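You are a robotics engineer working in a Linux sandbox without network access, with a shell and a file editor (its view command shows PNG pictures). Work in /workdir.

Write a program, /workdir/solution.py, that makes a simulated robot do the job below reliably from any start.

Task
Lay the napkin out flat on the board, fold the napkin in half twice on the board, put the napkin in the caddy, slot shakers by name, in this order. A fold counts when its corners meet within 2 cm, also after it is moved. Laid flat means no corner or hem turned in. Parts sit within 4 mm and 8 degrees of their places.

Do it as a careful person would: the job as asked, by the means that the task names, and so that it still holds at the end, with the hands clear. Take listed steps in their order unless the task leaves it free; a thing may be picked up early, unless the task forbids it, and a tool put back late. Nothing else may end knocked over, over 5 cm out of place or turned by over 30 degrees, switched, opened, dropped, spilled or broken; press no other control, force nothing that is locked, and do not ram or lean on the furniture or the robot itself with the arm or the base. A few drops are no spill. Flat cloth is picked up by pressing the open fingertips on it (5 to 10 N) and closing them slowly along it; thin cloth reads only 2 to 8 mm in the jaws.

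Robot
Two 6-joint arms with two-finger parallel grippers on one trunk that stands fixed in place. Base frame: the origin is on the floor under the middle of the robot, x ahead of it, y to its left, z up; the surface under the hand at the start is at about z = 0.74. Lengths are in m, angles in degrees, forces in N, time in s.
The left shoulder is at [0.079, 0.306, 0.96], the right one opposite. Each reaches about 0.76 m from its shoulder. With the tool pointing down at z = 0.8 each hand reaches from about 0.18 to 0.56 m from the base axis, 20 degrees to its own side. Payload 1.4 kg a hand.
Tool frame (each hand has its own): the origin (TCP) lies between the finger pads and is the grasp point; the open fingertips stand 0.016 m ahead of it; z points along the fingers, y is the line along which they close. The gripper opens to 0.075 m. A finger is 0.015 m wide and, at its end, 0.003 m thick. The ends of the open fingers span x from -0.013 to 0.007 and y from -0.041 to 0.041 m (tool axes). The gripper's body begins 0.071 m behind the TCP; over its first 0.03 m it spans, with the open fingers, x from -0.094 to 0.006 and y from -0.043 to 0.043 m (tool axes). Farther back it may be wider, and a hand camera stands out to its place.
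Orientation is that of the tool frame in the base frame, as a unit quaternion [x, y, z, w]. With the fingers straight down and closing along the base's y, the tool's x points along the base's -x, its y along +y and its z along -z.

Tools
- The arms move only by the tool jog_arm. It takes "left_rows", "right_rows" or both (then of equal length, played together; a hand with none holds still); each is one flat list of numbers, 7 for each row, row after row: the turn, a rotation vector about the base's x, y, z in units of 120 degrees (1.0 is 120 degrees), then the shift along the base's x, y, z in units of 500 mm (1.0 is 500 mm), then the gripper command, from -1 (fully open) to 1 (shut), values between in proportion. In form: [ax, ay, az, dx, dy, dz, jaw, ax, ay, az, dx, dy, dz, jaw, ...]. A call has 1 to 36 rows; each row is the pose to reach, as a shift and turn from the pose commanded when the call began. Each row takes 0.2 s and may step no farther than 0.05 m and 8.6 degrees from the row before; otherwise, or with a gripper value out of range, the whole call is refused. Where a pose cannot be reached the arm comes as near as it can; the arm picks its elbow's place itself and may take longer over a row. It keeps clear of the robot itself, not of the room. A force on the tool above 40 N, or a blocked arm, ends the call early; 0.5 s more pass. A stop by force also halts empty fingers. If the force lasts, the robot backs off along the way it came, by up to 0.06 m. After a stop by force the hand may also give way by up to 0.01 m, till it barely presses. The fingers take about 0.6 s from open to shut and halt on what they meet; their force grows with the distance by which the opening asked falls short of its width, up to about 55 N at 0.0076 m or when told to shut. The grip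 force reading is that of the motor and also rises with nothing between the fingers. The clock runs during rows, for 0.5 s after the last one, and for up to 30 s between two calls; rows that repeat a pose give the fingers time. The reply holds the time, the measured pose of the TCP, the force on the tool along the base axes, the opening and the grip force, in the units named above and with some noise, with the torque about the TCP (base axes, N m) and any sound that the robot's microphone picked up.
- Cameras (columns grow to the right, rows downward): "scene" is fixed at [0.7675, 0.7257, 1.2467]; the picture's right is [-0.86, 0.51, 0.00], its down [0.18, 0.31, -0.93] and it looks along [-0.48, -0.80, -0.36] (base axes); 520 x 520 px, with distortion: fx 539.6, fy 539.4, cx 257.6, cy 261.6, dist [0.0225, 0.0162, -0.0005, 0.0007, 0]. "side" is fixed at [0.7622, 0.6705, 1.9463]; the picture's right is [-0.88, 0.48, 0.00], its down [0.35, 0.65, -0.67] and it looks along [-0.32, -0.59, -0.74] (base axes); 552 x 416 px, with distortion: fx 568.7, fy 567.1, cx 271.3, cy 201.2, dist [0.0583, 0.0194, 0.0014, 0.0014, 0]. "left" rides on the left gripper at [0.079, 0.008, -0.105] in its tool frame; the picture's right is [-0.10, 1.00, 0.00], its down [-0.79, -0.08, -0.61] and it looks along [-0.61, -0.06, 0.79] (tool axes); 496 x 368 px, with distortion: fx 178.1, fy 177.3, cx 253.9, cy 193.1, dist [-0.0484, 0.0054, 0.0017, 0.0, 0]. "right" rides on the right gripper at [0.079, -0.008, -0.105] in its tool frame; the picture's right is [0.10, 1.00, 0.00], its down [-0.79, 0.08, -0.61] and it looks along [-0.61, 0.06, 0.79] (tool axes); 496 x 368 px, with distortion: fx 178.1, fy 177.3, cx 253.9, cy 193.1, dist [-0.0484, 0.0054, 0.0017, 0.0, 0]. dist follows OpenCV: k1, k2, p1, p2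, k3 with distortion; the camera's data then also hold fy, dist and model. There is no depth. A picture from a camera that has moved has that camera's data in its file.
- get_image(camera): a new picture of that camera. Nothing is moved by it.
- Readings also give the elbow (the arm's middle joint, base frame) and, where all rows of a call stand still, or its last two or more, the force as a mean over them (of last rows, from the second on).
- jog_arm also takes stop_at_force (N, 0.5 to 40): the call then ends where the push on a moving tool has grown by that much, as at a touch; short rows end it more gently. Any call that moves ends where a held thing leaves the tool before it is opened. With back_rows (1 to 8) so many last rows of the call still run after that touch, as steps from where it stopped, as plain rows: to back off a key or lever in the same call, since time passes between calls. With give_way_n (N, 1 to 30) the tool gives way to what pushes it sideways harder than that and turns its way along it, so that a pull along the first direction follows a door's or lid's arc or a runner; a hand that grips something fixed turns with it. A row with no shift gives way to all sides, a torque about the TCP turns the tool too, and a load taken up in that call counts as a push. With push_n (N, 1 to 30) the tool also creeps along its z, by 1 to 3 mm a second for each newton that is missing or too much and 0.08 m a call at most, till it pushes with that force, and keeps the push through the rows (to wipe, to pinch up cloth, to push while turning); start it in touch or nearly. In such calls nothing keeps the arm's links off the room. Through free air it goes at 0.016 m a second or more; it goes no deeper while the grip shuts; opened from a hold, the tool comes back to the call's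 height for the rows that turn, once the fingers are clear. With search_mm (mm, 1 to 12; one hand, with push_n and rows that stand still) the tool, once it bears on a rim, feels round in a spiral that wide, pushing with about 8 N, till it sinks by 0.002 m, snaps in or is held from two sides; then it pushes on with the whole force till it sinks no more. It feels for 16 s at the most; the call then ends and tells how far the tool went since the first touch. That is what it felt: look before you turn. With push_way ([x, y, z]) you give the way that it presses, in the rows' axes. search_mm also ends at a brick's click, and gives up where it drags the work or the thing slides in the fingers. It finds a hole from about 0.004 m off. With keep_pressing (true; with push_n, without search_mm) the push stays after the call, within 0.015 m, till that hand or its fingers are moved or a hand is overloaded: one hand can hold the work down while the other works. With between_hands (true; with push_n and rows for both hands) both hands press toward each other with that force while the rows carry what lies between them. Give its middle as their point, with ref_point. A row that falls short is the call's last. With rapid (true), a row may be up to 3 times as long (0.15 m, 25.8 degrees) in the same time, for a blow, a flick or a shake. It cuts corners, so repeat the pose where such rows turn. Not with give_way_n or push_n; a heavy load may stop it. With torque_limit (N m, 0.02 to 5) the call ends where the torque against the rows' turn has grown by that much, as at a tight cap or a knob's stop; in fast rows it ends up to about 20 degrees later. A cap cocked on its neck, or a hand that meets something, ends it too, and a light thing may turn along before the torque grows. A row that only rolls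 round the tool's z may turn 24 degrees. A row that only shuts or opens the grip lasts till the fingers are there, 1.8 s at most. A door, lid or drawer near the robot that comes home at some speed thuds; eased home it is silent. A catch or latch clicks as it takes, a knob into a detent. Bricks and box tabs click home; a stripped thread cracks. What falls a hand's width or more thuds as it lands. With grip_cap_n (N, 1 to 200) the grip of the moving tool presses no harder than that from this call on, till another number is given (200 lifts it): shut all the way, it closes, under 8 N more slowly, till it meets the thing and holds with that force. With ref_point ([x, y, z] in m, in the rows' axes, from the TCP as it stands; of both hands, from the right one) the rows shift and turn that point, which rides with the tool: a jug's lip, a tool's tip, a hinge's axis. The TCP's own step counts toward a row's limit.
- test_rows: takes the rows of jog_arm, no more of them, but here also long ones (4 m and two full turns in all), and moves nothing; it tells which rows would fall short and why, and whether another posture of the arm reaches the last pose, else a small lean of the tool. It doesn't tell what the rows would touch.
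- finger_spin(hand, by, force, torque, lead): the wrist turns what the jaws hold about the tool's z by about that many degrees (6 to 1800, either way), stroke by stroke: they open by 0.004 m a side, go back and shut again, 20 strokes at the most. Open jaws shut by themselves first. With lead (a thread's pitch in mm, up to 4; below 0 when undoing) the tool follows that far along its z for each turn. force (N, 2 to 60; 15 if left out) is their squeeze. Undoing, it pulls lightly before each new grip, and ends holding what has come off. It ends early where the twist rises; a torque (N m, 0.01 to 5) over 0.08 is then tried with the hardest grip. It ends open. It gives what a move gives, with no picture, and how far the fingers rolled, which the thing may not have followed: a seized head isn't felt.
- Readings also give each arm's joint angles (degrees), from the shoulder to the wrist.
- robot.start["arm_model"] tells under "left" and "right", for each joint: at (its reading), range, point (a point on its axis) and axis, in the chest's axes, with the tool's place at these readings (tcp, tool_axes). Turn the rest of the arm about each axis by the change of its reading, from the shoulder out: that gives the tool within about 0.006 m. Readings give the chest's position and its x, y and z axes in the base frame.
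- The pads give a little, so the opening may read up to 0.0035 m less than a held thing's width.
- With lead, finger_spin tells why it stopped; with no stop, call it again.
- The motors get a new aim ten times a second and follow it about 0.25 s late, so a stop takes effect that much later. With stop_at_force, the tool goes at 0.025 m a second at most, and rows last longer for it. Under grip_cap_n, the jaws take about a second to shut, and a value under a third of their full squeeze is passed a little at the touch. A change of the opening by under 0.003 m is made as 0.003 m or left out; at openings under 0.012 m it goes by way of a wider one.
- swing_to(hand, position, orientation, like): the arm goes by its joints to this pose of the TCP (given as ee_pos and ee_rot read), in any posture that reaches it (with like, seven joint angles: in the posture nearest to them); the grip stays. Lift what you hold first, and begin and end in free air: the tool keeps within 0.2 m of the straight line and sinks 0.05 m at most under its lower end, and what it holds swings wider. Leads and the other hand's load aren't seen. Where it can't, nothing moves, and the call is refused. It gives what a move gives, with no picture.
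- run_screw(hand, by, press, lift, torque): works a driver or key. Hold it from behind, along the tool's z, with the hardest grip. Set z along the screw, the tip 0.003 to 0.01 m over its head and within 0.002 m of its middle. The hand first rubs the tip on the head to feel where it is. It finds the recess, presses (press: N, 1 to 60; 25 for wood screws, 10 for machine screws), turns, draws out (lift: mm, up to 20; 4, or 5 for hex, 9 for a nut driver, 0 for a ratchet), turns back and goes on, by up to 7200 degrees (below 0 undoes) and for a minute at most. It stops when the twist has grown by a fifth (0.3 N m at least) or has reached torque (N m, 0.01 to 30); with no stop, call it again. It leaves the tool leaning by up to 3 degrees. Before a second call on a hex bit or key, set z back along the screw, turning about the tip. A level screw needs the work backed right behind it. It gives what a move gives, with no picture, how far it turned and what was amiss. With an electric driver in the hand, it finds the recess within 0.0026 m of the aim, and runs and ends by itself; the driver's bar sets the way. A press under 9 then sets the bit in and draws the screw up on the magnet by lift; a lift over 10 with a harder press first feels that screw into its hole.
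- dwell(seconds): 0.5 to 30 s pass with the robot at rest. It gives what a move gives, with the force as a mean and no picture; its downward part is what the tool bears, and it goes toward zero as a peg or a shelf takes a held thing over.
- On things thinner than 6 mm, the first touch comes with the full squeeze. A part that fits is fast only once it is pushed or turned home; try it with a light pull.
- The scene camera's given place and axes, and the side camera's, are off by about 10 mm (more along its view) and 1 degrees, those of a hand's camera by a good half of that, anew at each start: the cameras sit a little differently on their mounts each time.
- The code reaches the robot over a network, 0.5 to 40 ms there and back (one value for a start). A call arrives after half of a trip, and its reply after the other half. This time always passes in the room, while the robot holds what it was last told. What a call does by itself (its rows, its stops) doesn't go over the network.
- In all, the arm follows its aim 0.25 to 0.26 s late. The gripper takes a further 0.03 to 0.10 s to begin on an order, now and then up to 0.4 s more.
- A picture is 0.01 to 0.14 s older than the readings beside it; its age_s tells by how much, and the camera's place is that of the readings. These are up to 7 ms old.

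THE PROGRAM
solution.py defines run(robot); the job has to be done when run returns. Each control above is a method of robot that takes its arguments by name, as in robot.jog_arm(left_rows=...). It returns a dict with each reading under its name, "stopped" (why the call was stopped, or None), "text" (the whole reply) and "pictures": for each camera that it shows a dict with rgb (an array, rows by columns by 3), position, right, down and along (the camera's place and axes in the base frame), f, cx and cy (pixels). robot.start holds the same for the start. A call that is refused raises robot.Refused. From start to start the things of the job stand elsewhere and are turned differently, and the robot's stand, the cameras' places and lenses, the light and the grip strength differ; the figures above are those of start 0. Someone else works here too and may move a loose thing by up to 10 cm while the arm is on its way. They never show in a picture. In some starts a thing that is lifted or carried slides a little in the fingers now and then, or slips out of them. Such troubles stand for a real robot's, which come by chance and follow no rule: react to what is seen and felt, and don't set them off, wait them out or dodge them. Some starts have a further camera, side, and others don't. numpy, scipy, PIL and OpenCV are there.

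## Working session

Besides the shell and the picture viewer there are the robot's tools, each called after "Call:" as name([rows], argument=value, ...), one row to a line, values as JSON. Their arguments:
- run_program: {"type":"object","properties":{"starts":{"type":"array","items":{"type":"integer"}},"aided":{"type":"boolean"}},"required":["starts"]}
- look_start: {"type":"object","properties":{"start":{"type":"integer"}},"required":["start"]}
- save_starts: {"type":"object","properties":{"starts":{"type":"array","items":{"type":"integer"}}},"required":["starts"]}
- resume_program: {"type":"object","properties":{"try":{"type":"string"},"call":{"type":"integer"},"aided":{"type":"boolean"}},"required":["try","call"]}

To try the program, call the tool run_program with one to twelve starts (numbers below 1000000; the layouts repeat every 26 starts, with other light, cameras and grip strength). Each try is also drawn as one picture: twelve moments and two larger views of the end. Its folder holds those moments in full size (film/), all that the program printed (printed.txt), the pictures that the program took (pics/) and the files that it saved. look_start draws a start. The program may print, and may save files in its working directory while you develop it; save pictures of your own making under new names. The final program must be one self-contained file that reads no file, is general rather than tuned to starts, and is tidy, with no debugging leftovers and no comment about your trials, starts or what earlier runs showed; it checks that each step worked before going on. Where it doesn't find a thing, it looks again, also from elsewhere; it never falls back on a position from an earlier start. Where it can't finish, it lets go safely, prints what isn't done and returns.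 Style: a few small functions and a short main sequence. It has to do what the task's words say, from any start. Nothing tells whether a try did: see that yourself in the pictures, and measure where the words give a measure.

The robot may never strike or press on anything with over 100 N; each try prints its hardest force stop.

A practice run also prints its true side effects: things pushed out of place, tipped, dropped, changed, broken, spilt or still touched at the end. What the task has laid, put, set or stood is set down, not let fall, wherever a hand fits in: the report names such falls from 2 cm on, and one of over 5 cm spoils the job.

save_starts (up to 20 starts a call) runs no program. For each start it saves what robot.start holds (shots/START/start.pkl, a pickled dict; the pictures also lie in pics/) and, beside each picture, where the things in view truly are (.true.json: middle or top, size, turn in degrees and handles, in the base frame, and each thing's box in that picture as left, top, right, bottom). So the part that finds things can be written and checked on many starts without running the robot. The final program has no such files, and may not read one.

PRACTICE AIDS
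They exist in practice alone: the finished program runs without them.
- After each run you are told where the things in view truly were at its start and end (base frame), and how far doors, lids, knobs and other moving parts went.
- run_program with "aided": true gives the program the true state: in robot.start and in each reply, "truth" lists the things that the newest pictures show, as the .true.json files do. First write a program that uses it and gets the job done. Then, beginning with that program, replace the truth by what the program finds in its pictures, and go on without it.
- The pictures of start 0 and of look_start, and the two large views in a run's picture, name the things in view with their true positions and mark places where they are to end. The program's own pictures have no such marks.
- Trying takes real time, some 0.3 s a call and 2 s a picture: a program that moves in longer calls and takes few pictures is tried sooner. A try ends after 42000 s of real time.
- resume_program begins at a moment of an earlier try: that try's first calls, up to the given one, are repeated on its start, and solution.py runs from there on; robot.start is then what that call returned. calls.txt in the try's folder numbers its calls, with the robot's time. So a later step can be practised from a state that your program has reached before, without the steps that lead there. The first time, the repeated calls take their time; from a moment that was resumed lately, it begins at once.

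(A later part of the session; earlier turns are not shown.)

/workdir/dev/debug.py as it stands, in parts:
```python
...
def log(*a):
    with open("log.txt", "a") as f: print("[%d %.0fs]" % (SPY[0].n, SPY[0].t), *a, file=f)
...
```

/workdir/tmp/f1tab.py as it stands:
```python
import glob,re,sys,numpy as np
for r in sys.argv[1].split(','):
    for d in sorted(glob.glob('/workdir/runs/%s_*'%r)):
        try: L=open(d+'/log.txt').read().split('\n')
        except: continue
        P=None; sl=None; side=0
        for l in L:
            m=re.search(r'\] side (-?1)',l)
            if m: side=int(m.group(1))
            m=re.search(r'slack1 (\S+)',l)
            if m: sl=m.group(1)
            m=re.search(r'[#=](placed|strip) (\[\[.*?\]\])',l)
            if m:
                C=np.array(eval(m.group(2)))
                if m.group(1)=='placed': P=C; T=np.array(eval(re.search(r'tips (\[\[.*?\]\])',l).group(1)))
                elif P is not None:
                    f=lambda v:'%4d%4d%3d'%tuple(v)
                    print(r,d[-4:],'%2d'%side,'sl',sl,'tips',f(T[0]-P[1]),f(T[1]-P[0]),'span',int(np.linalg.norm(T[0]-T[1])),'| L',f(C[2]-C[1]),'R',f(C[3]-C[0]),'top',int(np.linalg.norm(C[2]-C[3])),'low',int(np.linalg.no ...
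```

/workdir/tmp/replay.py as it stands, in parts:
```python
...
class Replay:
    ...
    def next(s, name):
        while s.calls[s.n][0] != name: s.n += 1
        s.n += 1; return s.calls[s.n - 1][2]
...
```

```bash
cd /workdir; cat parts/80_shakers.py
```

```text
# ---------------------------------------------------------------- handling the shakers

GRIP_DEPTH = 0.012                                 # how far below its top a shaker is held
SHAKER_GRIP = 35
CARRY_Z = 0.9
# Where a shaker is tried in its slot, ahead of the hand and to its left, till it sinks in.
TRIALS = np.array([[1, 0, 0], [5, 0, 0], [-3, 0, 0], [1, 3.5, 0], [1, -3.5, 0]]) / 1000


def grip_poses(rig, hand, top, tilt, offsets):
    """Those poses for holding a standing shaker that the hand can take; `offsets` turn it from facing straight out."""
    poses = (tool_pose(top - GRIP_DEPTH * UP, rig.bearing(hand, top) + offset, tilt, held=np.zeros(3)) for offset in offsets)
    return [T for T in poses if all(rig.reaches(hand, shifted(T, z * UP)) for z in (0.04, 0)) and rig.allows(hand, T)]


def least_tilt(rig, hand, tops, most=54):
    """The least tilt with which the hand can hold a shaker at all these places; close to its base it leans inward."""
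    distances = [rig.distance(hand, top) for top in tops]
    if min(distances) < 0.215:
        tilts, offsets = range(0, -31, -6), (0, 105, -105)
    else:
        tilts, offsets = range(3 * max(int((max(distances) - 0.52) / 0.012), 0), most + 1, 3), (0,)
    return next((tilt for tilt in tilts if all(grip_poses(rig, hand, top, tilt, offsets) for top in tops)), None)


def roomiest_grip(rig, hand, top, tilt, neighbours):
    """The pose for holding a shaker that keeps the fingers off its neighbours, or None."""
    def room(T):
        fingers = apply(T, [[-0.004, -0.032, 0], [-0.004, 0.032, 0]])
        return min([0.036] + [np.linalg.norm((finger - beside)[:2]) for finger in fingers for beside in neighbours])
    return max(grip_poses(rig, hand, top, tilt, sorted(range(-105, 106, 15), key=abs)), key=room, default=None)


def holds_shaker(rig, hand):
    return 0.03 < rig.gap(hand) < 0.04


def clamp(rig, hand):
    """Shuts the hand; returns whether it holds a shaker, and takes it away again if not."""
    rig.grip({hand: 0.0}, grip_cap_n=SHAKER_GRIP)
    rig.grip({hand: 0.0}, rows=3)
    if not holds_shaker(rig, hand):
        release(rig, hand, 0.058)
    return holds_shaker(rig, hand)


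def release(rig, hand, opening=0.044):
    rig.loads.pop(hand, None)
    rig.grip({hand: opening})
    rig.grip({hand: opening}, rows=2)
    rig.rise([hand], CLEAR_Z, 0.08)


def note_load(rig, hand, shaker):
    """Notes where the held shaker is in the hand; the jaws have centred it between them."""
    top = apply(np.linalg.inv(rig.tool(hand)), shaker.top) * [1, 0, 1]
    axis = unit(shaker.axis @ rig.tool(hand)[:3, :3] * [1, 0, 1])
    ring = [SHAKER_RADIUS * (np.cos(a) * LEFT + np.sin(a) * np.cross(axis, LEFT)) for a in np.arange(8) * np.pi / 4]
    rig.loads[hand], rig.handled = np.r_[top - SHAKER_HEIGHT * axis + ring, top + ring], shaker.names[0]


def take_standing(rig, hand, shaker, target):
    """Looks closely at a standing shaker and grips it; returns it with its name, or None if it is not in the hand."""
    above = shifted(target, 0.055 * UP)
    aside = 0.08 * above[:3, 1] * np.sign(above[:3, 1] @ (AHEAD / 2 - shaker.top))
    rig.openings[hand] = 0.058
    rig.travel({hand: shifted(above, aside + 0.02 * UP)})
    views = [rig.look(hand)]
    rig.go({hand: above})
    views.append(rig.look(hand))
    top = cap_by_parallax(views, shaker.top)
    if top is None:
        return None
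    names = names_for(views, top, shaker.names)[:1]
    top += (rig.tool(hand) - views[1].tool)[:3, 3]
    target = shifted(target, top - shaker.top)
    if rig.go({hand: shifted(target, 0.035 * UP)}, 0.1) or rig.go({hand: target}, 0.08):
        return None
    rig.settle({hand: target}, 0.001)
    shaker = Shaker(top, UP, names)
    if not clamp(rig, hand):
        return None
    note_load(rig, hand, shaker)
    return shaker


def take_lying(rig, hand, shaker, target):
    """Lets the open fingers down on both sides of a lying shaker and shuts them; returns whether it is in the hand."""
    above = {hand: shifted(target, 0.04 * UP)}
    rig.openings[hand] = 0.06
    if rig.travel(above):
        return False
    rig.settle(above, 0.002)
    rig.grip({hand: 0.06}, rows=16, **pressing(3)); probe_shaker(rig, hand, "down")
    if not clamp(rig, hand):
        return False
    note_load(rig, hand, shaker); probe_shaker(rig, hand, "clamped")
    return True


def held_foot(rig, hand, tool):
    return apply(tool, rig.loads[hand][:8].mean(0))


def carry(rig, hand, target, height):
    """Carries the held shaker to this pose but for a little height; returns whether it got there."""
    if not holds_shaker(rig, hand) or rig.rise([hand], CARRY_Z):
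        return False
    return not (rig.travel({hand: shifted(target, (height + 0.02) * UP)}, CARRY_Z) or
                rig.go({hand: shifted(target, height * UP)}, 0.08)) and holds_shaker(rig, hand)


def set_down(rig, hand, target):
    """Puts the held shaker on the board; returns whether it stayed in the hand so far."""
    for _ in range(3):
        if carry(rig, hand, target, 0.01):
            break
    held = holds_shaker(rig, hand); probe_shaker(rig, hand, "over")
    if held:
        rig.grip({hand: 0.0}, rows=8, **pressing(3))
    release(rig, hand); probe_shaker(rig, hand, "set")
    return held


def centre_over(rig, hand, foot):
    """Steers the held shaker over this point of the caddy by sight, only ever downward; returns whether nothing stopped it."""
    for step, height in enumerate((0.04, 0.034, 0.031, 0.031, 0.031, 0.031)):
        seen = held_foot(rig, hand, rig.look(hand).tool)
        miss = apply(rig.world.frame("caddy"), foot + height * UP) - seen; aligned(rig, hand, miss)
        if step >= 2 and np.linalg.norm(miss[:2]) < 0.0011:
            break
        gain = 0.9 if np.linalg.norm(miss[:2]) > 0.004 else 0.65
        if rig.go({hand: [shifted(rig.tool(hand), np.r_[gain * miss[:2], 0.8 * min(miss[2], 0)])] * 3}, 0.05):
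            return False
    return True


def insert(rig, hand, target, foot):
    """Brings the held shaker over its slot and lets it sink in; returns whether it is seated."""
    def height():
        return held_foot(rig, hand, rig.tool(hand))[2] - TABLE_Z - foot[2]

    if not carry(rig, hand, target, 0.05):
        return False
    for trial in TRIALS @ yawed(heading_of(-target[:3, 0])).T:
        if not centre_over(rig, hand, foot + trial):
            break
        rig.grip({hand: 0.0}, rows=13, **pressing(4)); pressed(rig, hand, height())
        if 0.005 < height() < 0.019:
            rig.grip({hand: 0.0}, rows=8, **pressing(5)); pressed(rig, hand, height())
        if height() < 0.016:
            return holds_shaker(rig, hand)
        rig.go({hand: shifted(rig.tool(hand), 0.022 * UP)}, 0.08)
    return False


def relay_top(rig):
    """The place on the board where one hand leaves a shaker for the other."""
    return onto_board(rig, (0.38, 0), 0.06) + SHAKER_HEIGHT * UP


def plan_grip(rig, top, goal, neighbours):
    """The hand, tilt and pose for taking a standing shaker to its slot, or else to the board."""
    most = 27 if neighbours else 54
    plans = [(hand, place, most) for place, nearest in ((goal, goal), (relay_top(rig), top))
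             for hand in sorted(HANDS, key=lambda hand: rig.distance(hand, nearest))]
    for hand, place, most in plans + [(rig.nearer(top), relay_top(rig), 54)]:
        tilt = least_tilt(rig, hand, [top, place], most)
        target = None if tilt is None else roomiest_grip(rig, hand, top, tilt, neighbours)
        if target is not None and rig.have_room(rig.ways({hand: target})):
            return hand, tilt, target
        if target is not None: log("  no room", hand, tilt)
    return None, None, None


def move_standing(rig, shaker, neighbours, slots):
    """Takes a standing shaker to its slot, or to the board if no hand reaches both; returns it as it is left."""
    hand, tilt, grip = plan_grip(rig, shaker.top, slot_top(rig, slots[shaker.names[0]]), neighbours)
    shaker = hand and take_standing(rig, hand, shaker, grip); taken(rig, hand, tilt, shaker and shaker.names[0])
    if not shaker:
        return None
    foot, grip = slots[shaker.names[0]], rig.tool(hand)
    goal = slot_top(rig, foot)
    target = roomiest_grip(rig, hand, goal, tilt, [goal + 0.049 * LEFT, goal - 0.049 * LEFT])
    if target is not None and insert(rig, hand, target, foot):
        release(rig, hand)
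        return shaker._replace(top=slot_top(rig, foot))
    target = roomiest_grip(rig, hand, relay_top(rig), tilt, neighbours)
    if target is not None:
        shaker, grip = shaker._replace(top=relay_top(rig)), target
    return shaker if set_down(rig, hand, grip) else None


def uprighting(rig, shaker):
    """The hand that can stand up a shaker lying on the board, with its poses for gripping it and for setting it down."""
    held = at_height(shaker.top - 0.018 * shaker.axis, BOARD_Z)
    grip = tool_pose(held + SHAKER_RADIUS * UP, heading_of(shaker.axis), -35, held=np.zeros(3))
    low_parts = [held - 0.03 * shaker.axis, held, held + 0.1 * shaker.axis]
    if all_on_board(rig, low_parts, 0.015) and low_parts[2][0] > 0.26:
        for hand in sorted(HANDS, key=lambda hand: rig.distance(hand, held)):
            if all(rig.reaches(hand, shifted(grip, z * UP)) for z in (0, 0.05)):
                target = roomiest_grip(rig, hand, relay_top(rig) - 0.006 * UP, 55, [])
                if target is not None:
                    return hand, grip, target
    return None


def lay_ready(rig, shaker):
    """Takes a lying shaker to the board and lays it so that a hand can stand it up; returns it as it is left."""
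    middle = middle_of(shaker)
    hand = rig.nearer(middle)
    bearing = rig.bearing(hand, middle)
    grip = rig.eased(hand, tool_pose(middle, bearing + wrap(heading_of(shaker.axis) - bearing, 180), held=np.zeros(3)))
    for y in (0, -0.06, 0.06):
        place = onto_board(rig, onto_board(rig, (0.37, 0), 0.08) + y * LEFT, 0.08) + SHAKER_RADIUS * UP
        for heading in range(-165, 181, 15):
            laid = shaker._replace(top=place + SHAKER_HEIGHT / 2 * direction(heading), axis=direction(heading))
            target = pose(place, yawed(heading - heading_of(shaker.axis))) @ shifted(grip, -middle)
            if abs(wrap(heading_of(-target[:3, 0]) - rig.bearing(hand, place))) < 105 and all(
                    uprighting(rig, laid._replace(axis=direction(heading + play))) for play in (-10, 10)):
                target = rig.eased(hand, target); log("lay", hand, y, heading, round(np.degrees(np.arccos(-target[2, 2]))))
                return laid if take_lying(rig, hand, shaker, grip) and set_down(rig, hand, target) else None
    return None


def move_lying(rig, shaker):
    """Stands a lying shaker up, or lays it ready for that; returns it as it is left."""
    shaker = see_lying(rig, shaker)
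    plan = shaker and uprighting(rig, shaker)
    if not plan:
        return shaker and lay_ready(rig, shaker)
    hand, grip, target = plan; log("upright", hand)
    stood = take_lying(rig, hand, shaker, grip) and set_down(rig, hand, target)
    return Shaker(relay_top(rig), UP, shaker.names) if stood else None


def bring_home(rig, shaker, neighbours, slots):
    """Moves a shaker on till it is in its slot; returns its name, or None if it went astray."""
    for _ in range(6):
        shaker = move_standing(rig, shaker, neighbours, slots) if shaker.axis[2] else move_lying(rig, shaker)
        if not shaker:
            break
        if np.linalg.norm(shaker.top - slot_top(rig, slots[shaker.names[0]])) < 0.01:
            return shaker.names[0]
        neighbours = []
    return None


def slot_shakers(rig):
    slots, waiting, astray = read_labels(rig), list(NAMES), []
    for _ in range(7):
        found, astray = find_shakers(rig, slots, waiting, astray), []; log("found", [(mm(s.top), s.axis[2]) for s in found])
        for k, shaker in enumerate(found):
            shaker = shaker._replace(names=[name for name in shaker.names if name in waiting])
            name = shaker.names and bring_home(rig, shaker, [beside.top for beside in found[k + 1:]], slots)
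            waiting = [other for other in waiting if other != name]
            if not name:
                astray = [at_height(min(map(rig.tip, HANDS), key=UP.dot), BOARD_Z)]; log("astray", mm(astray[0]))
                if all_on_board(rig, astray, -0.02):
                    break
        if not found or not waiting:
            waiting = unslotted(rig, slots); log("unslotted", waiting)
            if not found or not waiting:
                break
    if waiting:
        raise Unfinished("not in their slots: " + ", ".join(waiting))
```

```bash
cd /workdir; python3 tmp/f1tab.py 121 122 123 2>&1 | cut -c1-250; python3 tmp/f2tab.py 121 122 123 2>&1 | cut -c1-250
```

```text
121 3253 -1 sl None tips   22 -27 12   11  12 12 span 280 | L  -19 -38  0 R    9   1  1 top 282 low 319 | mvL  -49  -6 mvR   -1  -6 C1   -8   5 C0    1   5
121 3256 -1 sl None tips   16 -26 12   16   9 12 span 283 | L  -17 -22  5 R   17  -1  0 top 297 low 317 | mvL  -38  13 mvR    2   0 C1   -5   9 C0    1  10
121 3257 -1 sl None tips   19 -23 12   10  12 12 span 281 | L  -24 -24  0 R   15   2 19 top 296 low 316 | mvL  -48   3 mvR    4  -6 C1   -5   4 C0   -1   4
121 3261 -1 sl None tips   20 -23 10   13  15 12 span 282 | L  -13 -22 -1 R   10   3  1 top 297 low 320 | mvL  -44   8 mvR   -1  -5 C1  -11   7 C0    2   7
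121 3269 -1 sl None tips   22 -24 13   18  14 11 span 281 | L  -14 -19  6 R   18   0  8 top 303 low 319 | mvL  -41  13 mvR   -1  -6 C1   -5   8 C0   -1   8
121 3272 -1 sl None tips   11 -27 10   27   9 11 span 282 | L  -23 -25  0 R   24  -5 14 top 300 low 319 | mvL  -40  12 mvR   -2  -5 C1   -6  10 C0    1   9
Traceback (most recent call last):
  File "/workdir/tmp/f2tab.py", line 27, in <module>
    Q=R[R[:,1]==sd]
        ~^^^^^
IndexError: too many indices for array: array is 1-dimensional, but 2 were indexed
```

```bash
cd /workdir; cat tmp/f1tab.py tmp/f2tab.py; sed -n 1,20p parts_old122/62_folds.py; sed -n 68,125p parts_old122/62_folds.py
```

```text
import glob,re,sys,numpy as np
for r in sys.argv[1].split(','):
    for d in sorted(glob.glob('/workdir/runs/%s_*'%r)):
        try: L=open(d+'/log.txt').read().split('\n')
        except: continue
        P=None; sl=None; side=0
        for l in L:
            m=re.search(r'\] side (-?1)',l)
            if m: side=int(m.group(1))
            m=re.search(r'slack1 (\S+)',l)
            if m: sl=m.group(1)
            m=re.search(r'[#=](placed|strip) (\[\[.*?\]\])',l)
            if m:
                C=np.array(eval(m.group(2)))
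                if m.group(1)=='placed': P=C; T=np.array(eval(re.search(r'tips (\[\[.*?\]\])',l).group(1)))
                elif P is not None:
                    f=lambda v:'%4d%4d%3d'%tuple(v)
                    print(r,d[-4:],'%2d'%side,'sl',sl,'tips',f(T[0]-P[1]),f(T[1]-P[0]),'span',int(np.linalg.norm(T[0]-T[1])),'| L',f(C[2]-C[1]),'R',f(C[3]-C[0]),'top',int(np.linalg.norm(C[2]-C[3])),'low',int(np.linalg.norm(C[1]-C[0])),'| mvL',f(C[2]-T[0])[:8],'mvR',f(C[3]-T[1])[:8],'C1',f(C[1]-P[1])[:8],'C0',f(C[0]-P[0])[:8]); P=None
import glob,re,sys,numpy as np
rows=[]
for r in sys.argv[1].split(','):
    for d in sorted(glob.glob('/workdir/runs/%s_*'%r)):
        try: L=open(d+'/log.txt').read().split('\n')
        except: continue
        S=A=H=None; last=None
        for l in L:
            m=re.search(r'[#=](strip|again|heldA|heldE|top2|mid|low|downA|square) (\[\[.*?\]\])',l)
            if not m: continue
            t=m.group(1); C=np.array(eval(m.group(2)))
            if t in('strip','again'): S=C; ST={}
            elif S is None: continue
            elif t!='square':
                ST[t]=(C,np.array(eval(re.search(r'tips (\[\[.*?\]\])',l).group(1))))
            elif 'heldA' in ST:
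                H=ST['heldA'][0]; side=-1 if H[1,2]+H[2,2]>H[0,2]+H[3,2] else 1
                o=[0,3,2,1] if side==-1 else [1,2,3,0]; M=np.array([1,-side,1])
                g=lambda C,i,j:(C[o[i]]-C[o[j]])*M
                f=lambda v:'%4d%4d%3d'%tuple(v)
                lo=ST.get('low',ST.get('downA'))
                if np.abs(g(C,2,3)).max()>45: continue
                print(r,d[-4:],'%2d'%side,'base',f(g(S,1,0)),'flipend',f(g(S,2,3)),'| held',f(g(H,2,3)),'low',f(g(lo[0],2,3)) if lo else '','| fin base',f(g(C,1,0)),'in-out',f(g(C,2,3)),'out',f(g(C,3,0)),'sp',int(max(np.linalg.norm(a-b) for a in C for b in C)))
                rows.append([int(r),side,*g(S,1,0)[:2],*g(S,2,3)[:2],*g(C,1,0)[:2],*g(C,2,3)[:2]]); S=None
R=np.array(rows); np.set_printoptions(suppress=True,precision=2)
for sd in(-1,1):
    Q=R[R[:,1]==sd]
    if len(Q)<6: continue
    X=np.c_[np.ones(len(Q)),Q[:,2:6]]
    for j,nm in ((6,'base x'),(7,'base y'),(8,'in-out x'),(9,'in-out y')):
        b=np.linalg.lstsq(X,Q[:,j],rcond=None)[0]; print(sd,len(Q),nm,'mean %.1f sd %.1f'%(Q[:,j].mean(),Q[:,j].std()),b,'res %.1f'%(X@b-Q[:,j]).std())


# ---------------------------------------------------------------- folding

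HEM_X = 0.255                                      # a hem nearer to the robot than this is hard to pinch
# The way of the held hem, ahead and up from where it is to end: the cloth hangs free, then its lower half is laid down.
HANGING = np.array([-0.09, 0, 0.335])
LANDING = np.array([[-0.065, 0, 0.3], [0.005, 0, 0.255], [0.07, 0, 0.195], [0.145, 0, 0.125]])
TURNED_BACK = np.array([0.1, 0, 0.1])
LOWERING = np.array([[[0.07, 0, 0.082], [0.038, 0, 0.058]], [[0.015, 0, 0.03], [0, 0, 0.012]]])
# Where the fingertips end beside the hem's middle, by the side of the second fold, which shifts the layers of its end.
HEM_AIMS = {-1: {"left": [0.009, -0.002, 0], "right": [-0.003, -0.002, 0]},
            1: {"left": [0.002, 0.002, 0], "right": [0.006, 0.002, 0]}}
STRIP, SQUARE = (NAPKIN_SIDE / 2, NAPKIN_SIDE), (NAPKIN_SIDE / 2, NAPKIN_SIDE / 2)
TRAIL = 0.137                                      # a sliding cloth swings round a point this far behind the fingertips
SWUNG = -65                                        # where the closed corner is to point, for the way to the caddy
FLIP_HEIGHT = 0.115
FLIP_SPAN = 0.138                                  # between the fingertips that hold an end of the doubled napkin
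FLIP_AIM = (0.011, -0.012)                         # where the near fingertips come down, from the corner below them
FLIP_REACH = 0.66                                  # how far from its base a leaning hand can still hold a corner


def drape(rig, grips):
    """Lets the held napkin hang and lays its lower half well on the board; returns the frame of that half's hem."""
    middle = board_top(rig)[:3, 3]
    wished = at_height([max(middle[0] - 0.129, 0.345), middle[1] + (0.012 if middle[1] < -0.15 else -0.008)], BOARD_Z)
    place, way_up = wished.copy(), []
    for _ in range(3):
        move_hem(rig, [(pose(place + step), grips) for step in (*way_up, HANGING, *LANDING, TURNED_BACK)], 0.1, LEFT)
        hem = lower_hem(rig)
        astray = hem[1, 3] - wished[1]
        log("astray", round(astray * 1000))
        if abs(astray) < 0.025:
            break
        place[1], way_up = place[1] - astray, [np.array([0.08, 0, 0.17]), np.array([0.01, 0, 0.26])]
    return hem


def eased_grips(rig, grips, side):
    """The grips moved to their last places, and toward each other till the hem between them is no longer stretched."""
    wished = np.linalg.norm(apply(grips["left"], TIP) - apply(grips["right"], TIP))
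    closer = max(wished - np.linalg.norm(rig.tip("left") - rig.tip("right")), 0); log("slack1", round(closer * 1000))
    grips["left"] = leaned(grips["left"], np.radians(PIN_LEAN[0]) * np.cross(direction(135), UP))
    return {hand: shifted(T, HEM_AIMS[side][hand] - side_of(hand) * closer / 2 * LEFT) for hand, T in grips.items()}


def first_fold(rig, napkin, side, depth, least_gap):
    """Lifts the flat napkin by its near corners and lays it down doubled; returns whether it stayed in the hands."""
    left, right = napkin.corners[1:3]
    hem = hem_frame(left, right)
    # The weave gives differently at the two corners: the left is pushed in along its diagonal, the right pleated.
    pinches = {"left": hem_pinch(left, hem[:3, :3] @ direction(135), depth, 45, 0),
               "right": pleat(right, hem[:3, :3] @ direction(45), 45, 0.012, 0.045)}
    try:
        if not pick_up(rig, pinches) or min(map(rig.gap, HANDS)) < least_gap:
            return False
        grips = grips_at(rig, hem, {"left": [0.66 * depth, 0.161 - 0.7 * depth, 0], "right": [0.0045, -0.148, 0]})
        move_hem(rig, [(hem @ pose([0.04, 0, 0.17]), grips)], 0.1)
        hem = drape(rig, grips)
        grips = eased_grips(rig, grips, side)
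        move_hem(rig, [(hem @ pose(step), grips) for step in LOWERING[0]], 0.06, LEFT)
        hem = lower_hem(rig)
        move_hem(rig, [(hem @ pose(step), grips) for step in LOWERING[1]], 0.06)
        rig.settle({hand: hem @ pose(LOWERING[1, 1]) @ T for hand, T in grips.items()}, 0.002, tries=1); probe("placed")
        smooth_down(rig, pinches)
    except Unfinished as trouble:
        log("TROUBLE", trouble); probe("lost")
        return False
    finally:
        let_go(rig, pinches)
    return True


def fold_once(rig, side):
    """Lays the napkin flat and folds it in half, open toward the robot; returns it as it lies."""
    for attempt, depth in enumerate((0.027, 0.028, 0.029, 0.031, 0.027, 0.034)):
        if first_fold(rig, push_away(rig, lay_flat(rig)), side, depth, 0.00135 if attempt < 2 else 0):
            TAG[0] = "strip"
```

```bash
cd /workdir; python3 tmp/f1tab.py 116,117,118,119,120,121,122,123 2>&1 | cut -c1-250; python3 tmp/f2tab.py 116,117,118,119,120,121,122,123 2>&1 | cut -c1-250
```

```text
118 3198  0 sl 12 tips   17 -22 10   13  15 10 span 279 | L   -5 -10  0 R    4   7  1 top 299 low 316 | mvL  -22  12 mvR   -9  -8 C1    0   0 C0    0   0
118 3199  0 sl 12 tips   18 -32 10   12  16 12 span 274 | L   -3 -27  1 R   14   9 16 top 281 low 320 | mvL  -21   5 mvR    1  -7 C1    0   0 C0   -1   0
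118 3200  0 sl 9 tips   17 -20 11   15  18 11 span 281 | L    1 -15  3 R    7   8 11 top 295 low 318 | mvL  -14   5 mvR   -9  -9 C1    2   0 C0   -1   1
118 3204  0 sl 9 tips   19 -18 12   16  14 11 span 283 | L   -4  -7  3 R   10   4  1 top 304 low 315 | mvL  -23  11 mvR   -6 -10 C1    0   0 C0    0   0
118 3205  0 sl 14 tips   19 -23 12   13  18 12 span 277 | L   -6 -11  0 R   20  15 22 top 294 low 317 | mvL  -25  11 mvR    7  -3 C1    0  -1 C0    0   0
118 3207  0 sl 8 tips   18 -21 11   10  14 12 span 281 | L   -7 -10  0 R    1   4  1 top 301 low 315 | mvL  -25  11 mvR   -8 -10 C1    0   0 C0    1   0
118 3208  0 sl 11 tips   20 -24 12   11  13 10 span 280 | L    6  -9  1 R   10   9  1 top 299 low 317 | mvL  -14  14 mvR   -1  -5 C1    0  -1 C0    0  -1
118 3213  0 sl 10 tips   17 -23 11    9  13 11 span 279 | L   -3  -8 12 R    2   9  0 top 298 low 316 | mvL  -20  16 mvR   -7  -5 C1    0   1 C0    0  -1
118 3214  0 sl 9 tips   22 -21 12   13  12 11 span 282 | L   -1  -7  0 R    5   7  1 top 302 low 316 | mvL  -22  15 mvR   -8  -5 C1    1   1 C0    0   0
118 3215  0 sl 10 tips   18 -21 11   15  14 10 span 282 | L    1  -7  1 R    7   9  1 top 302 low 318 | mvL  -17  15 mvR   -8  -5 C1    0   1 C0    0   0
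118 3217  0 sl 7 tips   20 -20 11   16  14 11 span 284 | L   -4 -12  8 R   11   6  1 top 300 low 318 | mvL  -23   7 mvR   -6  -9 C1    1  -1 C0   -1  -1
118 3220  0 sl 7 tips   20 -20 11   15  15 12 span 283 | L   -2 -13  0 R   10   9  1 top 296 low 318 | mvL  -21   6 mvR   -5  -7 C1    1  -1 C0    0  -1
119 3149  0 sl 10 tips   26 -25 12   12  15 12 span 276 | L   -9 -29  0 R    6   4  1 top 282 low 315 | mvL  -34  -5 mvR   -6 -11 C1    1  -1 C0    0   0
119 3150  0 sl 13 tips   19 -23  9   14  14 12 span 278 | L   -4  -8  0 R    4   6  1 top 302 low 316 | mvL  -23  15 mvR  -10  -9 C1    0   0 C0    0  -1
119 3158  0 sl 10 tips   19 -22  8   15  14 11 span 281 | L    3 -14  1 R    5   9  1 top 299 low 322 | mvL  -33  24 mvR  -12   5 C1  -17  16 C0   -2  10
119 3159  0 sl 9 tips   20 -18 15    8  25 11 span 279 | L   57  -8  1 R   -2  21  0 top 295 low 320 | mvL    7  31 mvR  -13  18 C1  -30  21 C0   -3  22
119 3203  0 sl 7 tips   19 -19 12   14  16 11 span 285 | L   -1 -10  9 R    6  11  1 top 299 low 320 | mvL  -19   9 mvR   -9  -5 C1    1   0 C0   -1   0
119 3206  0 sl 8 tips   19 -20 11   18  16 11 span 283 | L   -1 -14 13 R   11   6  1 top 298 low 318 | mvL  -19   4 mvR   -8 -11 C1    1  -2 C0   -1  -1
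119 3219  0 sl 11 tips   20 -24 11   20  16 11 span 280 | L    4  -8  1 R   11  11  1 top 301 low 320 | mvL  -15  16 mvR   -9  -5 C1    1   0 C0    0   0
119 3221  0 sl 12 tips   30 -21 11    9  22 11 span 277 | L   18  -4  1 R    7  12 10 top 305 low 321 | mvL  -35  36 mvR   -6   4 C1  -23  19 C0   -4  14
120 3224 -1 sl 4 tips   25 -12 16   11  20 10 span 285 | L   20  -2  1 R    3  18  1 top 299 low 319 | mvL  -37  30 mvR   -8  12 C1  -32  20 C0    0  14
120 3225 -1 sl 10 tips   28 -29 11    5  13 12 span 279 | L   10 -25  1 R    3  12  1 top 283 low 319 | mvL  -17   4 mvR   -3  -1 C1    1   0 C0   -1   0
120 3226  1 sl 4 tips   21 -15 12   13  14 11 span 286 | L    6  -1  6 R    6  10  1 top 303 low 314 | mvL  -15  14 mvR   -6  -4 C1    0   0 C0    1   0
120 3227 -1 sl 8 tips   23 -26 11   14  12 12 span 282 | L  -10 -14  1 R   10   5  1 top 297 low 318 | mvL  -32  12 mvR   -4  -6 C1    1   0 C0    0   1
120 3228 -1 sl 3 tips   30 -19 25    9  19 11 span 284 | L   68 -20  1 R    7  13 12 top 294 low 319 | mvL    5  16 mvR    5   6 C1  -33  17 C0    7  12
120 3230 -1 sl 7 tips   25 -24 11   14   8 11 span 285 | L   -9 -15  3 R   13   4  1 top 298 low 317 | mvL  -33   8 mvR   -2  -5 C1    1  -1 C0   -1  -1
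120 3231 -1 sl 14 tips   31 -24 12    4  15 11 span 278 | L    5 -15  1 R   12  15 24 top 288 low 317 | mvL  -25   7 mvR    7  -1 C1    1  -2 C0   -1  -1
120 3233  1 sl 10 tips   25 -13 11   10  20 10 span 282 | L    8  -6  1 R    0  14  1 top 295 low 315 | mvL  -16   7 mvR  -10  -7 C1    1   0 C0    0  -1
120 3243 -1 sl 9 tips   28 -25 11   17  11 12 span 283 | L    1 -15 11 R   12   5  1 top 298 low 318 | mvL  -26  10 mvR   -5  -6 C1    1   0 C0    0   0
120 3247 -1 sl 10 tips   34 -24 14   -2  14  9 span 281 | L   10 -13  1 R  -21   5  1 top 301 low 323 | mvL  -24  11 mvR  -18  -9 C1    0   0 C0    1   0
121 3253 -1 sl None tips   22 -27 12   11  12 12 span 280 | L  -19 -38  0 R    9   1  1 top 282 low 319 | mvL  -49  -6 mvR   -1  -6 C1   -8   5 C0    1   5
121 3256 -1 sl None tips   16 -26 12   16   9 12 span 283 | L  -17 -22  5 R   17  -1  0 top 297 low 317 | mvL  -38  13 mvR    2   0 C1   -5   9 C0    1  10
121 3257 -1 sl None tips   19 -23 12   10  12 12 span 281 | L  -24 -24  0 R   15   2 19 top 296 low 316 | mvL  -48   3 mvR    4  -6 C1   -5   4 C0   -1   4
121 3261 -1 sl None tips   20 -23 10   13  15 12 span 282 | L  -13 -22 -1 R   10   3  1 top 297 low 320 | mvL  -44   8 mvR   -1  -5 C1  -11   7 C0    2   7
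121 3269 -1 sl None tips   22 -24 13   18  14 11 span 281 | L  -14 -19  6 R   18   0  8 top 303 low 319 | mvL  -41  13 mvR   -1  -6 C1   -5   8 C0   -1   8
121 3272 -1 sl None tips   11 -27 10   27   9 11 span 282 | L  -23 -25  0 R   24  -5 14 top 300 low 319 | mvL  -40  12 mvR   -2  -5 C1   -6  10 C0    1   9
122 3276 -1 sl 12 tips   26 -24 10   13  17 12 span 277 | L   11 -10  4 R    2  16 13 top 295 low 321 | mvL  -30  23 mvR   -7   2 C1  -15   9 C0    4   3
122 3277 -1 sl 5 tips   34 -14 14   30  22 20 span 285 | L   33  -2  1 R   16  11  8 top 308 low 320 | mvL    4   6 mvR   -8 -16 C1    5  -6 C0    6  -5
122 3278  1 sl 9 tips   22 -19 12   13  16 11 span 281 | L    3  -7  1 R   -4  18  2 top 295 low 320 | mvL  -23   7 mvR   -7  -7 C1   -4  -5 C0   10  -9
122 3279 -1 sl 2 tips   28 -15 11   21  12 12 span 287 | L    8  -2  1 R    5  14  3 top 304 low 320 | mvL  -19   7 mvR   -5 -10 C1    1  -6 C0   11 -12
122 3282 -1 sl 12 tips   27 -22 12   21  18 11 span 279 | L   12 -19  1 R    5  10 12 top 285 low 315 | mvL  -28   8 mvR   -8   2 C1  -13   5 C0    8  10
122 3283 -1 sl 6 tips   27 -21 11   14  14 13 span 284 | L    4  -6  5 R   -1  14  0 top 301 low 321 | mvL  -16   9 mvR   -7  -8 C1    7  -6 C0    8  -8
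122 3285  1 sl 9 tips   25 -19 11   15  19 12 span 281 | L    9  -4  5 R   17   9 20 top 293 low 306 | mvL  -10  12 mvR  -12   0 C1    6  -3 C0  -14  10
122 3287 -1 sl 8 tips   29 -21 11    8  17 13 span 282 | L   18 -11  6 R    4  14 10 top 297 low 322 | mvL  -15   4 mvR    5 -12 C1   -4  -6 C0    9  -9
122 3289 -1 sl 14 tips   30 -18 10    5  24 12 span 276 | L    9 -11  2 R    7  12  1 top 298 low 321 | mvL  -43  21 mvR  -10   0 C1  -22  14 C0  -12  12
122 3295 -1 sl 12 tips   26 -25 12   14  16 11 span 279 | L   13  -1  1 R    1  19  4 top 302 low 320 | mvL   -9  13 mvR   -3 -11 C1    4 -11 C0   10 -14
122 3298 -1 sl 10 tips   27 -24 11   23  17 11 span 278 | L   11  -3  1 R    5  17  2 top 302 low 322 | mvL  -12  15 mvR   -9  -9 C1    4  -6 C0    9  -9
123 3302 -1 sl 11 tips   28 -26 12   23  12 13 span 279 | L   13 -12  4 R   20   2  1 top 303 low 318 | mvL  -11  14 mvR  -23  -8 C1    4   0 C0  -20   2
123 3303 -1 sl 13 tips   30 -27 12    9  17 11 span 275 | L    7 -19  1 R    7   8 10 top 291 low 318 | mvL  -13   3 mvR  -13 -13 C1   10  -5 C0  -11  -4
123 3304  1 sl 9 tips   20 -24 12   16  13 11 span 279 | L    8 -26  1 R   14   2  6 top 288 low 316 | mvL   -3  -7 mvR  -12 -15 C1    9  -5 C0  -10  -4
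123 3306 -1 sl 13 tips   34 -27  9   22  17 12 span 275 | L   17 -25  0 R   18   7  1 top 288 low 320 | mvL  -12   2 mvR  -23  -9 C1    5   0 C0  -19   1
123 3308 -1 sl 6 tips   25 -22  9   24  14 11 span 282 | L   12  -7  1 R   17   6  1 top 305 low 318 | mvL  -10  14 mvR  -19  -8 C1    3  -1 C0  -12   0
123 3311  1 sl 8 tips   20 -22 11   26  16 12 span 280 | L    6  -8  4 R   23   3 11 top 304 low 316 | mvL   -7   8 mvR  -17 -15 C1    7  -6 C0  -14  -2
123 3314 -1 sl 12 tips   29 -25 10   29  12 13 span 277 | L   -2 -31  1 R   28  -9 14 top 295 low 320 | mvL  -54  21 mvR   -8  -4 C1  -23  27 C0   -7  17
123 3315 -1 sl 10 tips   23 -25 14   16  17 11 span 278 | L   35 -23  0 R   14   1 12 top 297 low 318 | mvL  -16  28 mvR  -13   8 C1  -28  26 C0  -11  24
123 3317 -1 sl 8 tips   27 -22 12   25  15 11 span 282 | L   15  -8  5 R   21   4  1 top 305 low 318 | mvL   -5   9 mvR  -12 -13 C1    7  -5 C0   -8  -2
123 3321  1 sl 10 tips   24 -24 10   15  12 12 span 278 | L   13 -23  1 R   22   4  1 top 285 low 312 | mvL   -5  -6 mvR    4 -13 C1    6  -7 C0   -3  -5
118 3198 -1 base    4   7  1 flipend   -5 -10  0 | held  -14   5  8 low  -20  10  7 | fin base    0   5  0 in-out  -16  -4  6 out   12   6  6 sp 17
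118 3200  1 base    5 -17 24 flipend    1 -17  3 | held   -3  -7  9 low  -15   6  1 | fin base   -8  -9 20 in-out  -18  -7-19 out   23   7 47 sp 52
118 3204 -1 base   10   4  1 flipend   -4  -7  3 | held    1   1 19 low   -9  -8 17 | fin base    5   6  1 in-out  -22 -15 -8 out    9  14  8 sp 27
118 3205  1 base   -6  11  0 flipend   20 -15 22 | held   19 -15 23 low   20 -12 22 | fin base  -26   7 -2 in-out    4  -3  1 out  -26   9-17 sp 32
118 3207  1 base    0  -4 -2 flipend   -5 -16  0 | held  -17  -6  2 low  -12  17 -4 | fin base   -8   0  0 in-out   -9  24  9 out   14  -3 17 sp 35
118 3214 -1 base    5   7  1 flipend   -1  -7  0 | held   -2  -2  2 low   -3   1  1 | fin base   -1   7  1 in-out   -5 -10  5 out   16  12 22 sp 29
118 3215 -1 base    7   9  1 flipend    1  -7  1 | held  -11 -10  7 low  -14   7  7 | fin base    6   8  1 in-out  -16  -6 -1 out   16 -10 13 sp 27
118 3217 -1 base   11   6  1 flipend   -4 -12  8 | held  -12 -14 12 low  -20   1 12 | fin base    7   4  1 in-out  -20 -15 -6 out   20  25 12 sp 34
118 3220 -1 base   10   9  1 flipend   -2 -13  0 | held   -7  -8 13 low  -16   2  9 | fin base    8   9  1 in-out  -21 -13 -4 out   -7  44 10 sp 45
119 3149 -1 base    6   4  1 flipend   -9 -29  0 | held   -5  -5 19 low  -13  -1 16 | fin base    3  -1  0 in-out  -17  29 16 out   24  10  7 sp 46
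119 3150 -1 base    4   6  1 flipend   -4  -8  0 | held  -11  -8  9 low  -16  10  6 | fin base    1   2  1 in-out  -17   2  5 out   13  -2 14 sp 19
119 3158 -1 base    5   9  1 flipend    3 -14  1 | held   -4  -5  9 low   -9   6  5 | fin base    2   6  1 in-out  -11   2 -1 out   10  14 10 sp 19
119 3203  1 base   -1  10  9 flipend    5 -12  1 | held   -4  -3 -5 low    0   4 -3 | fin base   -2  10  1 in-out   -2   4  5 out   21 -18  5 sp 36
119 3206 -1 base   11   6  1 flipend   -1 -14 13 | held   -1   0  6 low   -6  -1  4 | fin base    8   5  1 in-out   -7 -10 -2 out    4  11 13 sp 17
119 3219 -1 base   11  11  1 flipend    4  -8  1 | held   -1  -1 -2 low   -1   3 -2 | fin base   11   4  1 in-out   -3  -5 -4 out   16   6 16 sp 23
119 3221 -1 base    7  12 10 flipend   18  -4  1 | held    5   4  1 low    3  -3  2 | fin base    2  12  7 in-out   -1  -3 -4 out   16   0  4 sp 21
120 3224 -1 base    3  18  1 flipend   20  -2  1 | held    9   8 -1 low   10  -7  1 | fin base    5  12  1 in-out    5  -4  0 out    8  29 21 sp 36
120 3226 -1 base    6  10  1 flipend    6  -1  6 | held    8   3  4 low    8   1  4 | fin base  -15  -7  4 in-out    7   0  3 out   -7  14 -5 sp 26
120 3227 -1 base   10   5  1 flipend  -10 -14  1 | held  -11  -9 14 low  -16  11 10 | fin base    8   0  1 in-out  -24   1 -1 out   15  15  7 sp 24
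120 3230 -1 base   13   4  1 flipend   -9 -15  3 | held   -5  -4 20 low  -16   4 16 | fin base   13  -5  1 in-out  -32   1 -6 out   16  18 26 sp 42
120 3231  1 base    5  15  1 flipend   12 -15 24 | held    9 -16 22 low    4  -9 17 | fin base   -9   5 11 in-out   -4  -2  5 out   -2  19 -8 sp 24
120 3233  1 base    8   6  1 flipend    0 -14  1 | held   -7  -8 -2 low   -7  11 -4 | fin base    5   5  1 in-out    1  -5  5 out  -12  15  7 sp 20
120 3243 -1 base   12   5  1 flipend    1 -15 11 | held   12  -6 17 low  -11 -16  6 | fin base    7   1  1 in-out  -29   2-14 out   22   7 23 sp 32
120 3247 -1 base  -21   5  1 flipend   10 -13  1 | held   -5  -6  2 low  -10   5  0 | fin base    7  -1  1 in-out   -6   1 -1 out    2   6  7 sp 14
122 3276 -1 base    4  15 13 flipend   12  -9  4 | held    2   1 14 low   -5  -5 12 | fin base   -4  10  1 in-out  -14 -18-10 out    0   8 10 sp 24
122 3282 -1 base    5  10 12 flipend   12 -19  1 | held   -3  -4 10 low   -9  -2  8 | fin base    6   3  2 in-out  -11 -17 -5 out   -1   9 12 sp 21
122 3283 -1 base   -1  14  0 flipend    4  -6  5 | held   -4  -4 13 low  -12   2 11 | fin base    0  10  0 in-out  -11 -10  4 out   14   1  6 sp 21
122 3285  1 base    9   4  5 flipend   17  -9 20 | held    1   1  4 low   -3  -1  4 | fin base   11   6  1 in-out    9  -3  0 out  -25  10  0 sp 36
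122 3287 -1 base    4  14 10 flipend   18 -11  6 | held    1   1-10 low    5   2 -9 | fin base    2  10  2 in-out   -3  -2 -7 out    4   4 10 sp 11
122 3289 -1 base    7  13  1 flipend    9 -11  2 | held   -2  -3  8 low   -8   1  6 | fin base   12  10  0 in-out   -9 -17-10 out    8  11 16 sp 21
122 3298 -1 base    5  17  2 flipend   11  -3  1 | held    6   6 -2 low    7  -5  0 | fin base    3  14  1 in-out   -3 -13  4 out    4   3  5 sp 25
123 3302 -1 base   20   2  1 flipend   13 -12  4 | held    3   1 -3 low    2   0 -3 | fin base   18   2  1 in-out   -4  -2 -4 out   -4  14  9 sp 28
123 3303  1 base    7  19  1 flipend    7  -8 10 | held    4 -13  9 low    1 -11  6 | fin base  -17  16  5 in-out    0 -11  4 out  -23  28-12 sp 38
123 3304  1 base    8  26  1 flipend   14  -2  6 | held   -2  -2  1 low   -3   2  1 | fin base   -1  10  0 in-out    5   4 -4 out   -8 -11 13 sp 25
123 3306 -1 base   18   7  1 flipend   17 -25  0 | held   -2  -2-13 low    0   7-13 | fin base    9  10  1 in-out    3   6-11 out    6  11 18 sp 21
123 3311  1 base    6   7  3 flipend   22  -4 11 | held    5   5  4 low    2  -6  5 | fin base    6   7  1 in-out   -4  -7 -6 out    9   3 23 sp 24
123 3314 -1 base   28  -9 14 flipend   -2 -31  1 | held  -16  -3  0 low   -7 -25 -6 | fin base   24 -10  0 in-out  -18  -9 -2 out   28 -22 13 sp 37
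123 3317 -1 base   21   4  1 flipend   15  -8  5 | held    5  -3 16 low   -6 -14 14 | fin base   18   7  0 in-out  -17 -27-12 out   14  21 14 sp 34
123 3321  1 base   11  26  1 flipend   23   1 -2 | held    4   5 -1 low    4  -4  1 | fin base   11  28  1 in-out    7 -19-10 out   30  -7 15 sp 60
-1 28 base x mean 5.9 sd 7.3 [ 5.36  0.28 -0.6   0.24 -0.18] res 5.1
-1 28 base y mean 4.8 sd 5.8 [-3.5   0.13  0.84  0.1  -0.  ] res 3.6
-1 28 in-out x mean -11.5 sd 9.7 [-13.36  -0.12   0.1    0.71   0.09] res 6.7
-1 28 in-out y mean -5.6 sd 10.2 [-12.15  -0.38   0.22  -0.23  -0.75] res 8.6
1 11 base x mean -3.5 sd 11.1 [ 4.62  1.19 -0.4   0.01  1.  ] res 6.9
1 11 base y mean 7.7 sd 8.8 [ 9.87 -0.09  0.45 -0.03  0.56] res 4.0
1 11 in-out x mean -1.0 sd 7.4 [-10.79   0.18   0.39   0.28  -0.22] res 4.5
1 11 in-out y mean -2.3 sd 10.3 [20.25 -1.3  -0.06 -0.79  0.74] res 7.1
```

```bash
cd /workdir; cat > tmp/gaps.py <<'E'
import glob,re,sys
for r in range(112,124):
    for d in sorted(glob.glob('/workdir/runs/%03d_*'%r)):
        try: L=open(d+'/log.txt').read().split('\n')
        except: continue
        n=0
        for i,l in enumerate(L):
            m=re.search(r"pick (True|False) (\[\('l.*'r'.*\])",l)
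            if m:
                P=eval(m.group(2)); n+=1
                nxt=next((x for x in L[i+1:] if re.search(r'TROUBLE|=strip|pick |#placed',x)),'')
                res='LOST' if 'TROUBLE' in nxt else 'ok' if ('placed' in nxt or 'strip' in nxt) else 'rej' if m.group(1)=='True' else 'FAIL'
                s=next((x for x in L[i+1:] if re.search(r'=strip|pick ',x)),''); pr=re.search(r'pairs (.*?\]\])',s)
                print(r,d[-4:],int(d.split('start')[1])%26,n,res,P[0][1],P[0][2],P[0][3],P[1][1],P[1][3],pr.group(1) if pr else '')
E
python3 tmp/gaps.py | awk '$1>=117' | sort -k9,9n | cut -c1-120
```

```text
118 3199 1 1 FAIL t0 [0, 3] 0.0 t0 0.002 
119 3149 3 1 FAIL t0 [-13, 6] 0.0 t0 0.0018 
119 3149 3 2 FAIL t0 [-2, 3] 0.0 t0 0.002 
119 3149 3 3 FAIL t0 [-5, 2] 0.0 t0 0.0018 
120 3225 1 1 FAIL t0 [-4, 1] 0.0 t0 0.0014 
121 3251 1 1 FAIL t0 [-1, 1] 0.0 t0 0.0022 
121 3253 3 1 FAIL t0 [-14, 12] 0.0 t0 0.002 
122 3278 2 1 FAIL t9 [-9, 3] 0.0 t0 0.0021 
122 3289 13 1 FAIL t9 [-8, -1] 0.0 t0 0.0021 
123 3303 1 1 FAIL t9 [-3, -2] 0.0 t0 0.0017 
123 3321 19 1 FAIL t9 [-5, 5] 0.0 t0 0.002 
120 3228 4 1 rej t0 [-3, 1] 0.0012 t0 0.0022 
119 3159 13 1 ok t0 [-5, -2] 0.0013 t0 0.0021 [[2, -21, 0], [-57, 8, -1]]
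121 3261 11 1 FAIL t0 [-2, 4] 0.0013 t0 0.0019 
123 3306 4 1 rej t9 [0, -2] 0.0013 t0 0.0018 
123 3307 5 1 rej t9 [-5, -2] 0.0013 t21 0.0019 
121 3256 6 1 ok t0 [-1, -2] 0.0014 t0 0.0017 [[-17, 1, 0], [17, 22, -5]]
122 3277 1 1 ok t9 [-3, -1] 0.0014 t0 0.0017 [[-16, -11, -8], [-33, 2, -1]]
122 3279 3 1 ok t9 [-1, 3] 0.0014 t0 0.0022 [[-5, -14, -3], [-8, 2, -1]]
122 3285 9 1 ok t9 [-4, -1] 0.0014 t0 0.0017 [[-17, -9, -20], [-9, 4, -5]]
118 3215 17 1 ok t0 [-1, -1] 0.0015 t0 0.0015 [[-7, -9, -1], [-1, 7, -1]]
118 3220 22 1 ok t0 [-3, -2] 0.0015 t0 0.0021 [[-10, -9, -1], [2, 13, 0]]
119 3221 23 1 ok t0 [2, -2] 0.0015 t0 0.0019 [[-7, -12, -10], [-18, 4, -1]]
122 3295 19 1 ok t9 [-1, 1] 0.0015 t0 0.0018 [[-1, -19, -4], [-13, 1, -1]]
122 3298 22 1 ok t9 [-1, -4] 0.0015 t0 0.0019 [[-5, -17, -2], [-11, 3, -1]]
123 3314 12 1 ok t9 [1, -2] 0.0015 t0 0.0022 [[-28, 9, -14], [2, 31, -1]]
123 3315 13 1 ok t9 [0, 1] 0.0015 t0 0.0017 [[-14, -1, -12], [-35, 23, 0]]
118 3200 2 1 ok t0 [-2, 4] 0.0016 t0 0.0024 [[-7, -8, -11], [-1, 15, -3]]
118 3213 15 1 ok t0 [-2, 2] 0.0016 t0 0.0021 [[-2, -9, 0], [3, 8, -12]]
118 3217 19 1 ok t0 [-2, 5] 0.0016 t0 0.0021 [[-11, -6, -1], [4, 12, -8]]
119 3203 5 1 ok t0 [-4, 1] 0.0016 t12 0.0016 [[-6, -11, -1], [1, 10, -9]]
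119 3219 21 1 ok t0 [-2, 2] 0.0016 t0 0.0018 [[-11, -11, -1], [-4, 8, -1]]
120 3227 3 1 ok t0 [-6, -1] 0.0016 t0 0.002 [[-10, -5, -1], [10, 14, -1]]
120 3228 4 2 ok t0 [-2, 3] 0.0016 t0 0.0018 [[-7, -13, -12], [-68, 20, -1]]
120 3230 6 1 ok t0 [-2, -2] 0.0016 t0 0.002 [[-13, -4, -1], [9, 15, -3]]
121 3253 3 2 ok t0 [-3, 0] 0.0016 t0 0.0023 [[-9, -1, -1], [19, 38, 0]]
122 3282 6 1 ok t9 [-4, -7] 0.0016 t0 0.0022 [[-5, -10, -12], [-12, 19, -1]]
123 3311 9 1 ok t9 [-6, 0] 0.0016 t0 0.0016 [[-23, -3, -11], [-6, 8, -4]]
123 3317 15 1 ok t9 [-7, -1] 0.0016 t0 0.002 [[-21, -4, -1], [-15, 8, -5]]
118 3205 7 1 ok t0 [2, 0] 0.0017 t0 0.0017 [[-20, -15, -22], [6, 11, 0]]
118 3207 9 1 ok t0 [1, 1] 0.0017 t0 0.0017 [[-1, -4, -1], [7, 10, 0]]
119 3206 8 1 ok t0 [-2, 0] 0.0017 t0 0.0017 [[-11, -6, -1], [1, 14, -13]]
120 3233 9 1 ok t0 [-1, -1] 0.0017 t0 0.0019 [[0, -14, -1], [-8, 6, -1]]
120 3235 11 1 rej t0 [-1, -4] 0.0017 t0 0.0016 
120 3243 19 1 ok t0 [-6, 5] 0.0017 t0 0.0021 [[-12, -5, -1], [-1, 15, -11]]
120 3247 23 1 ok t0 [2, 0] 0.0017 t0 0.002 [[21, -5, -1], [-10, 13, -1]]
121 3250 0 1 rej t0 [0, -1] 0.0017 t0 0.0021 
121 3252 2 1 LOST t0 [-3, 3] 0.0017 t0 0.0017 
121 3264 14 1 ok t0 [0, 3] 0.0017 t0 0.0017 
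121 3269 19 1 ok t0 [-7, 8] 0.0017 t0 0.002 [[-18, 0, -8], [14, 19, -6]]
122 3289 13 2 ok t9 [-9, 0] 0.0017 t0 0.002 [[-7, -12, -1], [-9, 11, -2]]
123 3307 5 2 rej t9 [-5, 1] 0.0017 t21 0.0019 
118 3214 16 1 ok t0 [1, -3] 0.0018 t0 0.002 [[-5, -7, -1], [1, 7, 0]]
119 3149 3 4 ok t0 [-2, -1] 0.0018 t0 0.002 [[-6, -4, -1], [9, 29, 0]]
119 3150 4 1 ok t0 [1, 2] 0.0018 t0 0.002 [[-4, -6, -1], [4, 8, 0]]
120 3224 0 1 ok t0 [-4, 1] 0.0018 t0 0.0016 [[-3, -18, -1], [-20, 2, -1]]
120 3225 1 2 ok t0 [0, 0] 0.0018 t0 0.0018 [[-3, -12, -1], [-10, 25, -1]]
120 3231 7 1 ok t0 [-1, 0] 0.0018 t0 0.0018 [[-12, -15, -24], [-5, 15, -1]]
121 3273 23 1 LOST t0 [0, -1] 0.0018 t0 0.0018 
122 3276 0 1 ok t9 [-2, -3] 0.0018 t0 0.0018 [[-2, -16, -13], [-11, 10, -4]]
122 3278 2 2 ok t9 [-4, -3] 0.0018 t0 0.0021 [[4, -18, -2], [-3, 7, -1]]
122 3287 11 1 ok t9 [-3, -3] 0.0018 t0 0.0016 [[-4, -14, -10], [-18, 11, -6]]
123 3303 1 2 ok t9 [-1, -5] 0.0018 t0 0.0017 [[-7, -8, -10], [-7, 19, -1]]
123 3304 2 1 FAIL t9 [-5, 0] 0.0018 t0 0.0081 
123 3306 4 2 ok t9 [-4, -1] 0.0018 t0 0.0016 [[-18, -7, -1], [-17, 25, 0]]
123 3308 6 1 ok t9 [-16, -3] 0.0018 t0 0.0022 [[-17, -6, -1], [-12, 7, -1]]
123 3321 19 2 ok t9 [-4, 0] 0.0018 t0 0.002 [[-22, -4, -1], [-13, 23, -1]]
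118 3198 0 1 ok t0 [3, -4] 0.0019 t0 0.002 [[-4, -7, -1], [5, 10, 0]]
118 3204 6 1 ok t0 [-3, -1] 0.0019 t0 0.0019 [[-10, -4, -1], [4, 7, -3]]
118 3208 10 1 ok t0 [1, 2] 0.0019 t0 0.0019 [[-10, -9, -1], [-6, 9, -1]]
119 3158 12 1 ok t0 [-6, 3] 0.0019 t0 0.0016 [[-5, -9, -1], [-3, 14, -1]]
120 3226 2 1 ok t0 [-2, 2] 0.0019 t0 0.0019 [[-6, -10, -1], [-6, 1, -6]]
121 3257 7 1 ok t0 [3, 0] 0.0019 t0 0.0019 [[-15, -2, -19], [24, 24, 0]]
121 3261 11 2 ok t0 [-2, 0] 0.0019 t0 0.0016 [[-10, -3, -1], [13, 22, 1]]
122 3283 7 1 ok t9 [-1, -1] 0.0019 t0 0.0017 [[1, -14, 0], [-4, 6, -5]]
123 3302 0 1 ok t9 [-1, -9] 0.0019 t0 0.0022 [[-20, -2, -1], [-13, 12, -4]]
118 3199 1 2 ok t0 [-1, -2] 0.002 t0 0.0012 [[-14, -9, -16], [3, 27, -1]]
121 3272 22 1 ok t0 [-2, -1] 0.002 t0 0.0017 [[-24, 5, -14], [23, 25, 0]]
123 3304 2 2 ok t9 [-5, -1] 0.0021 t0 0.0015 [[-14, -2, -6], [-8, 26, -1]]
```

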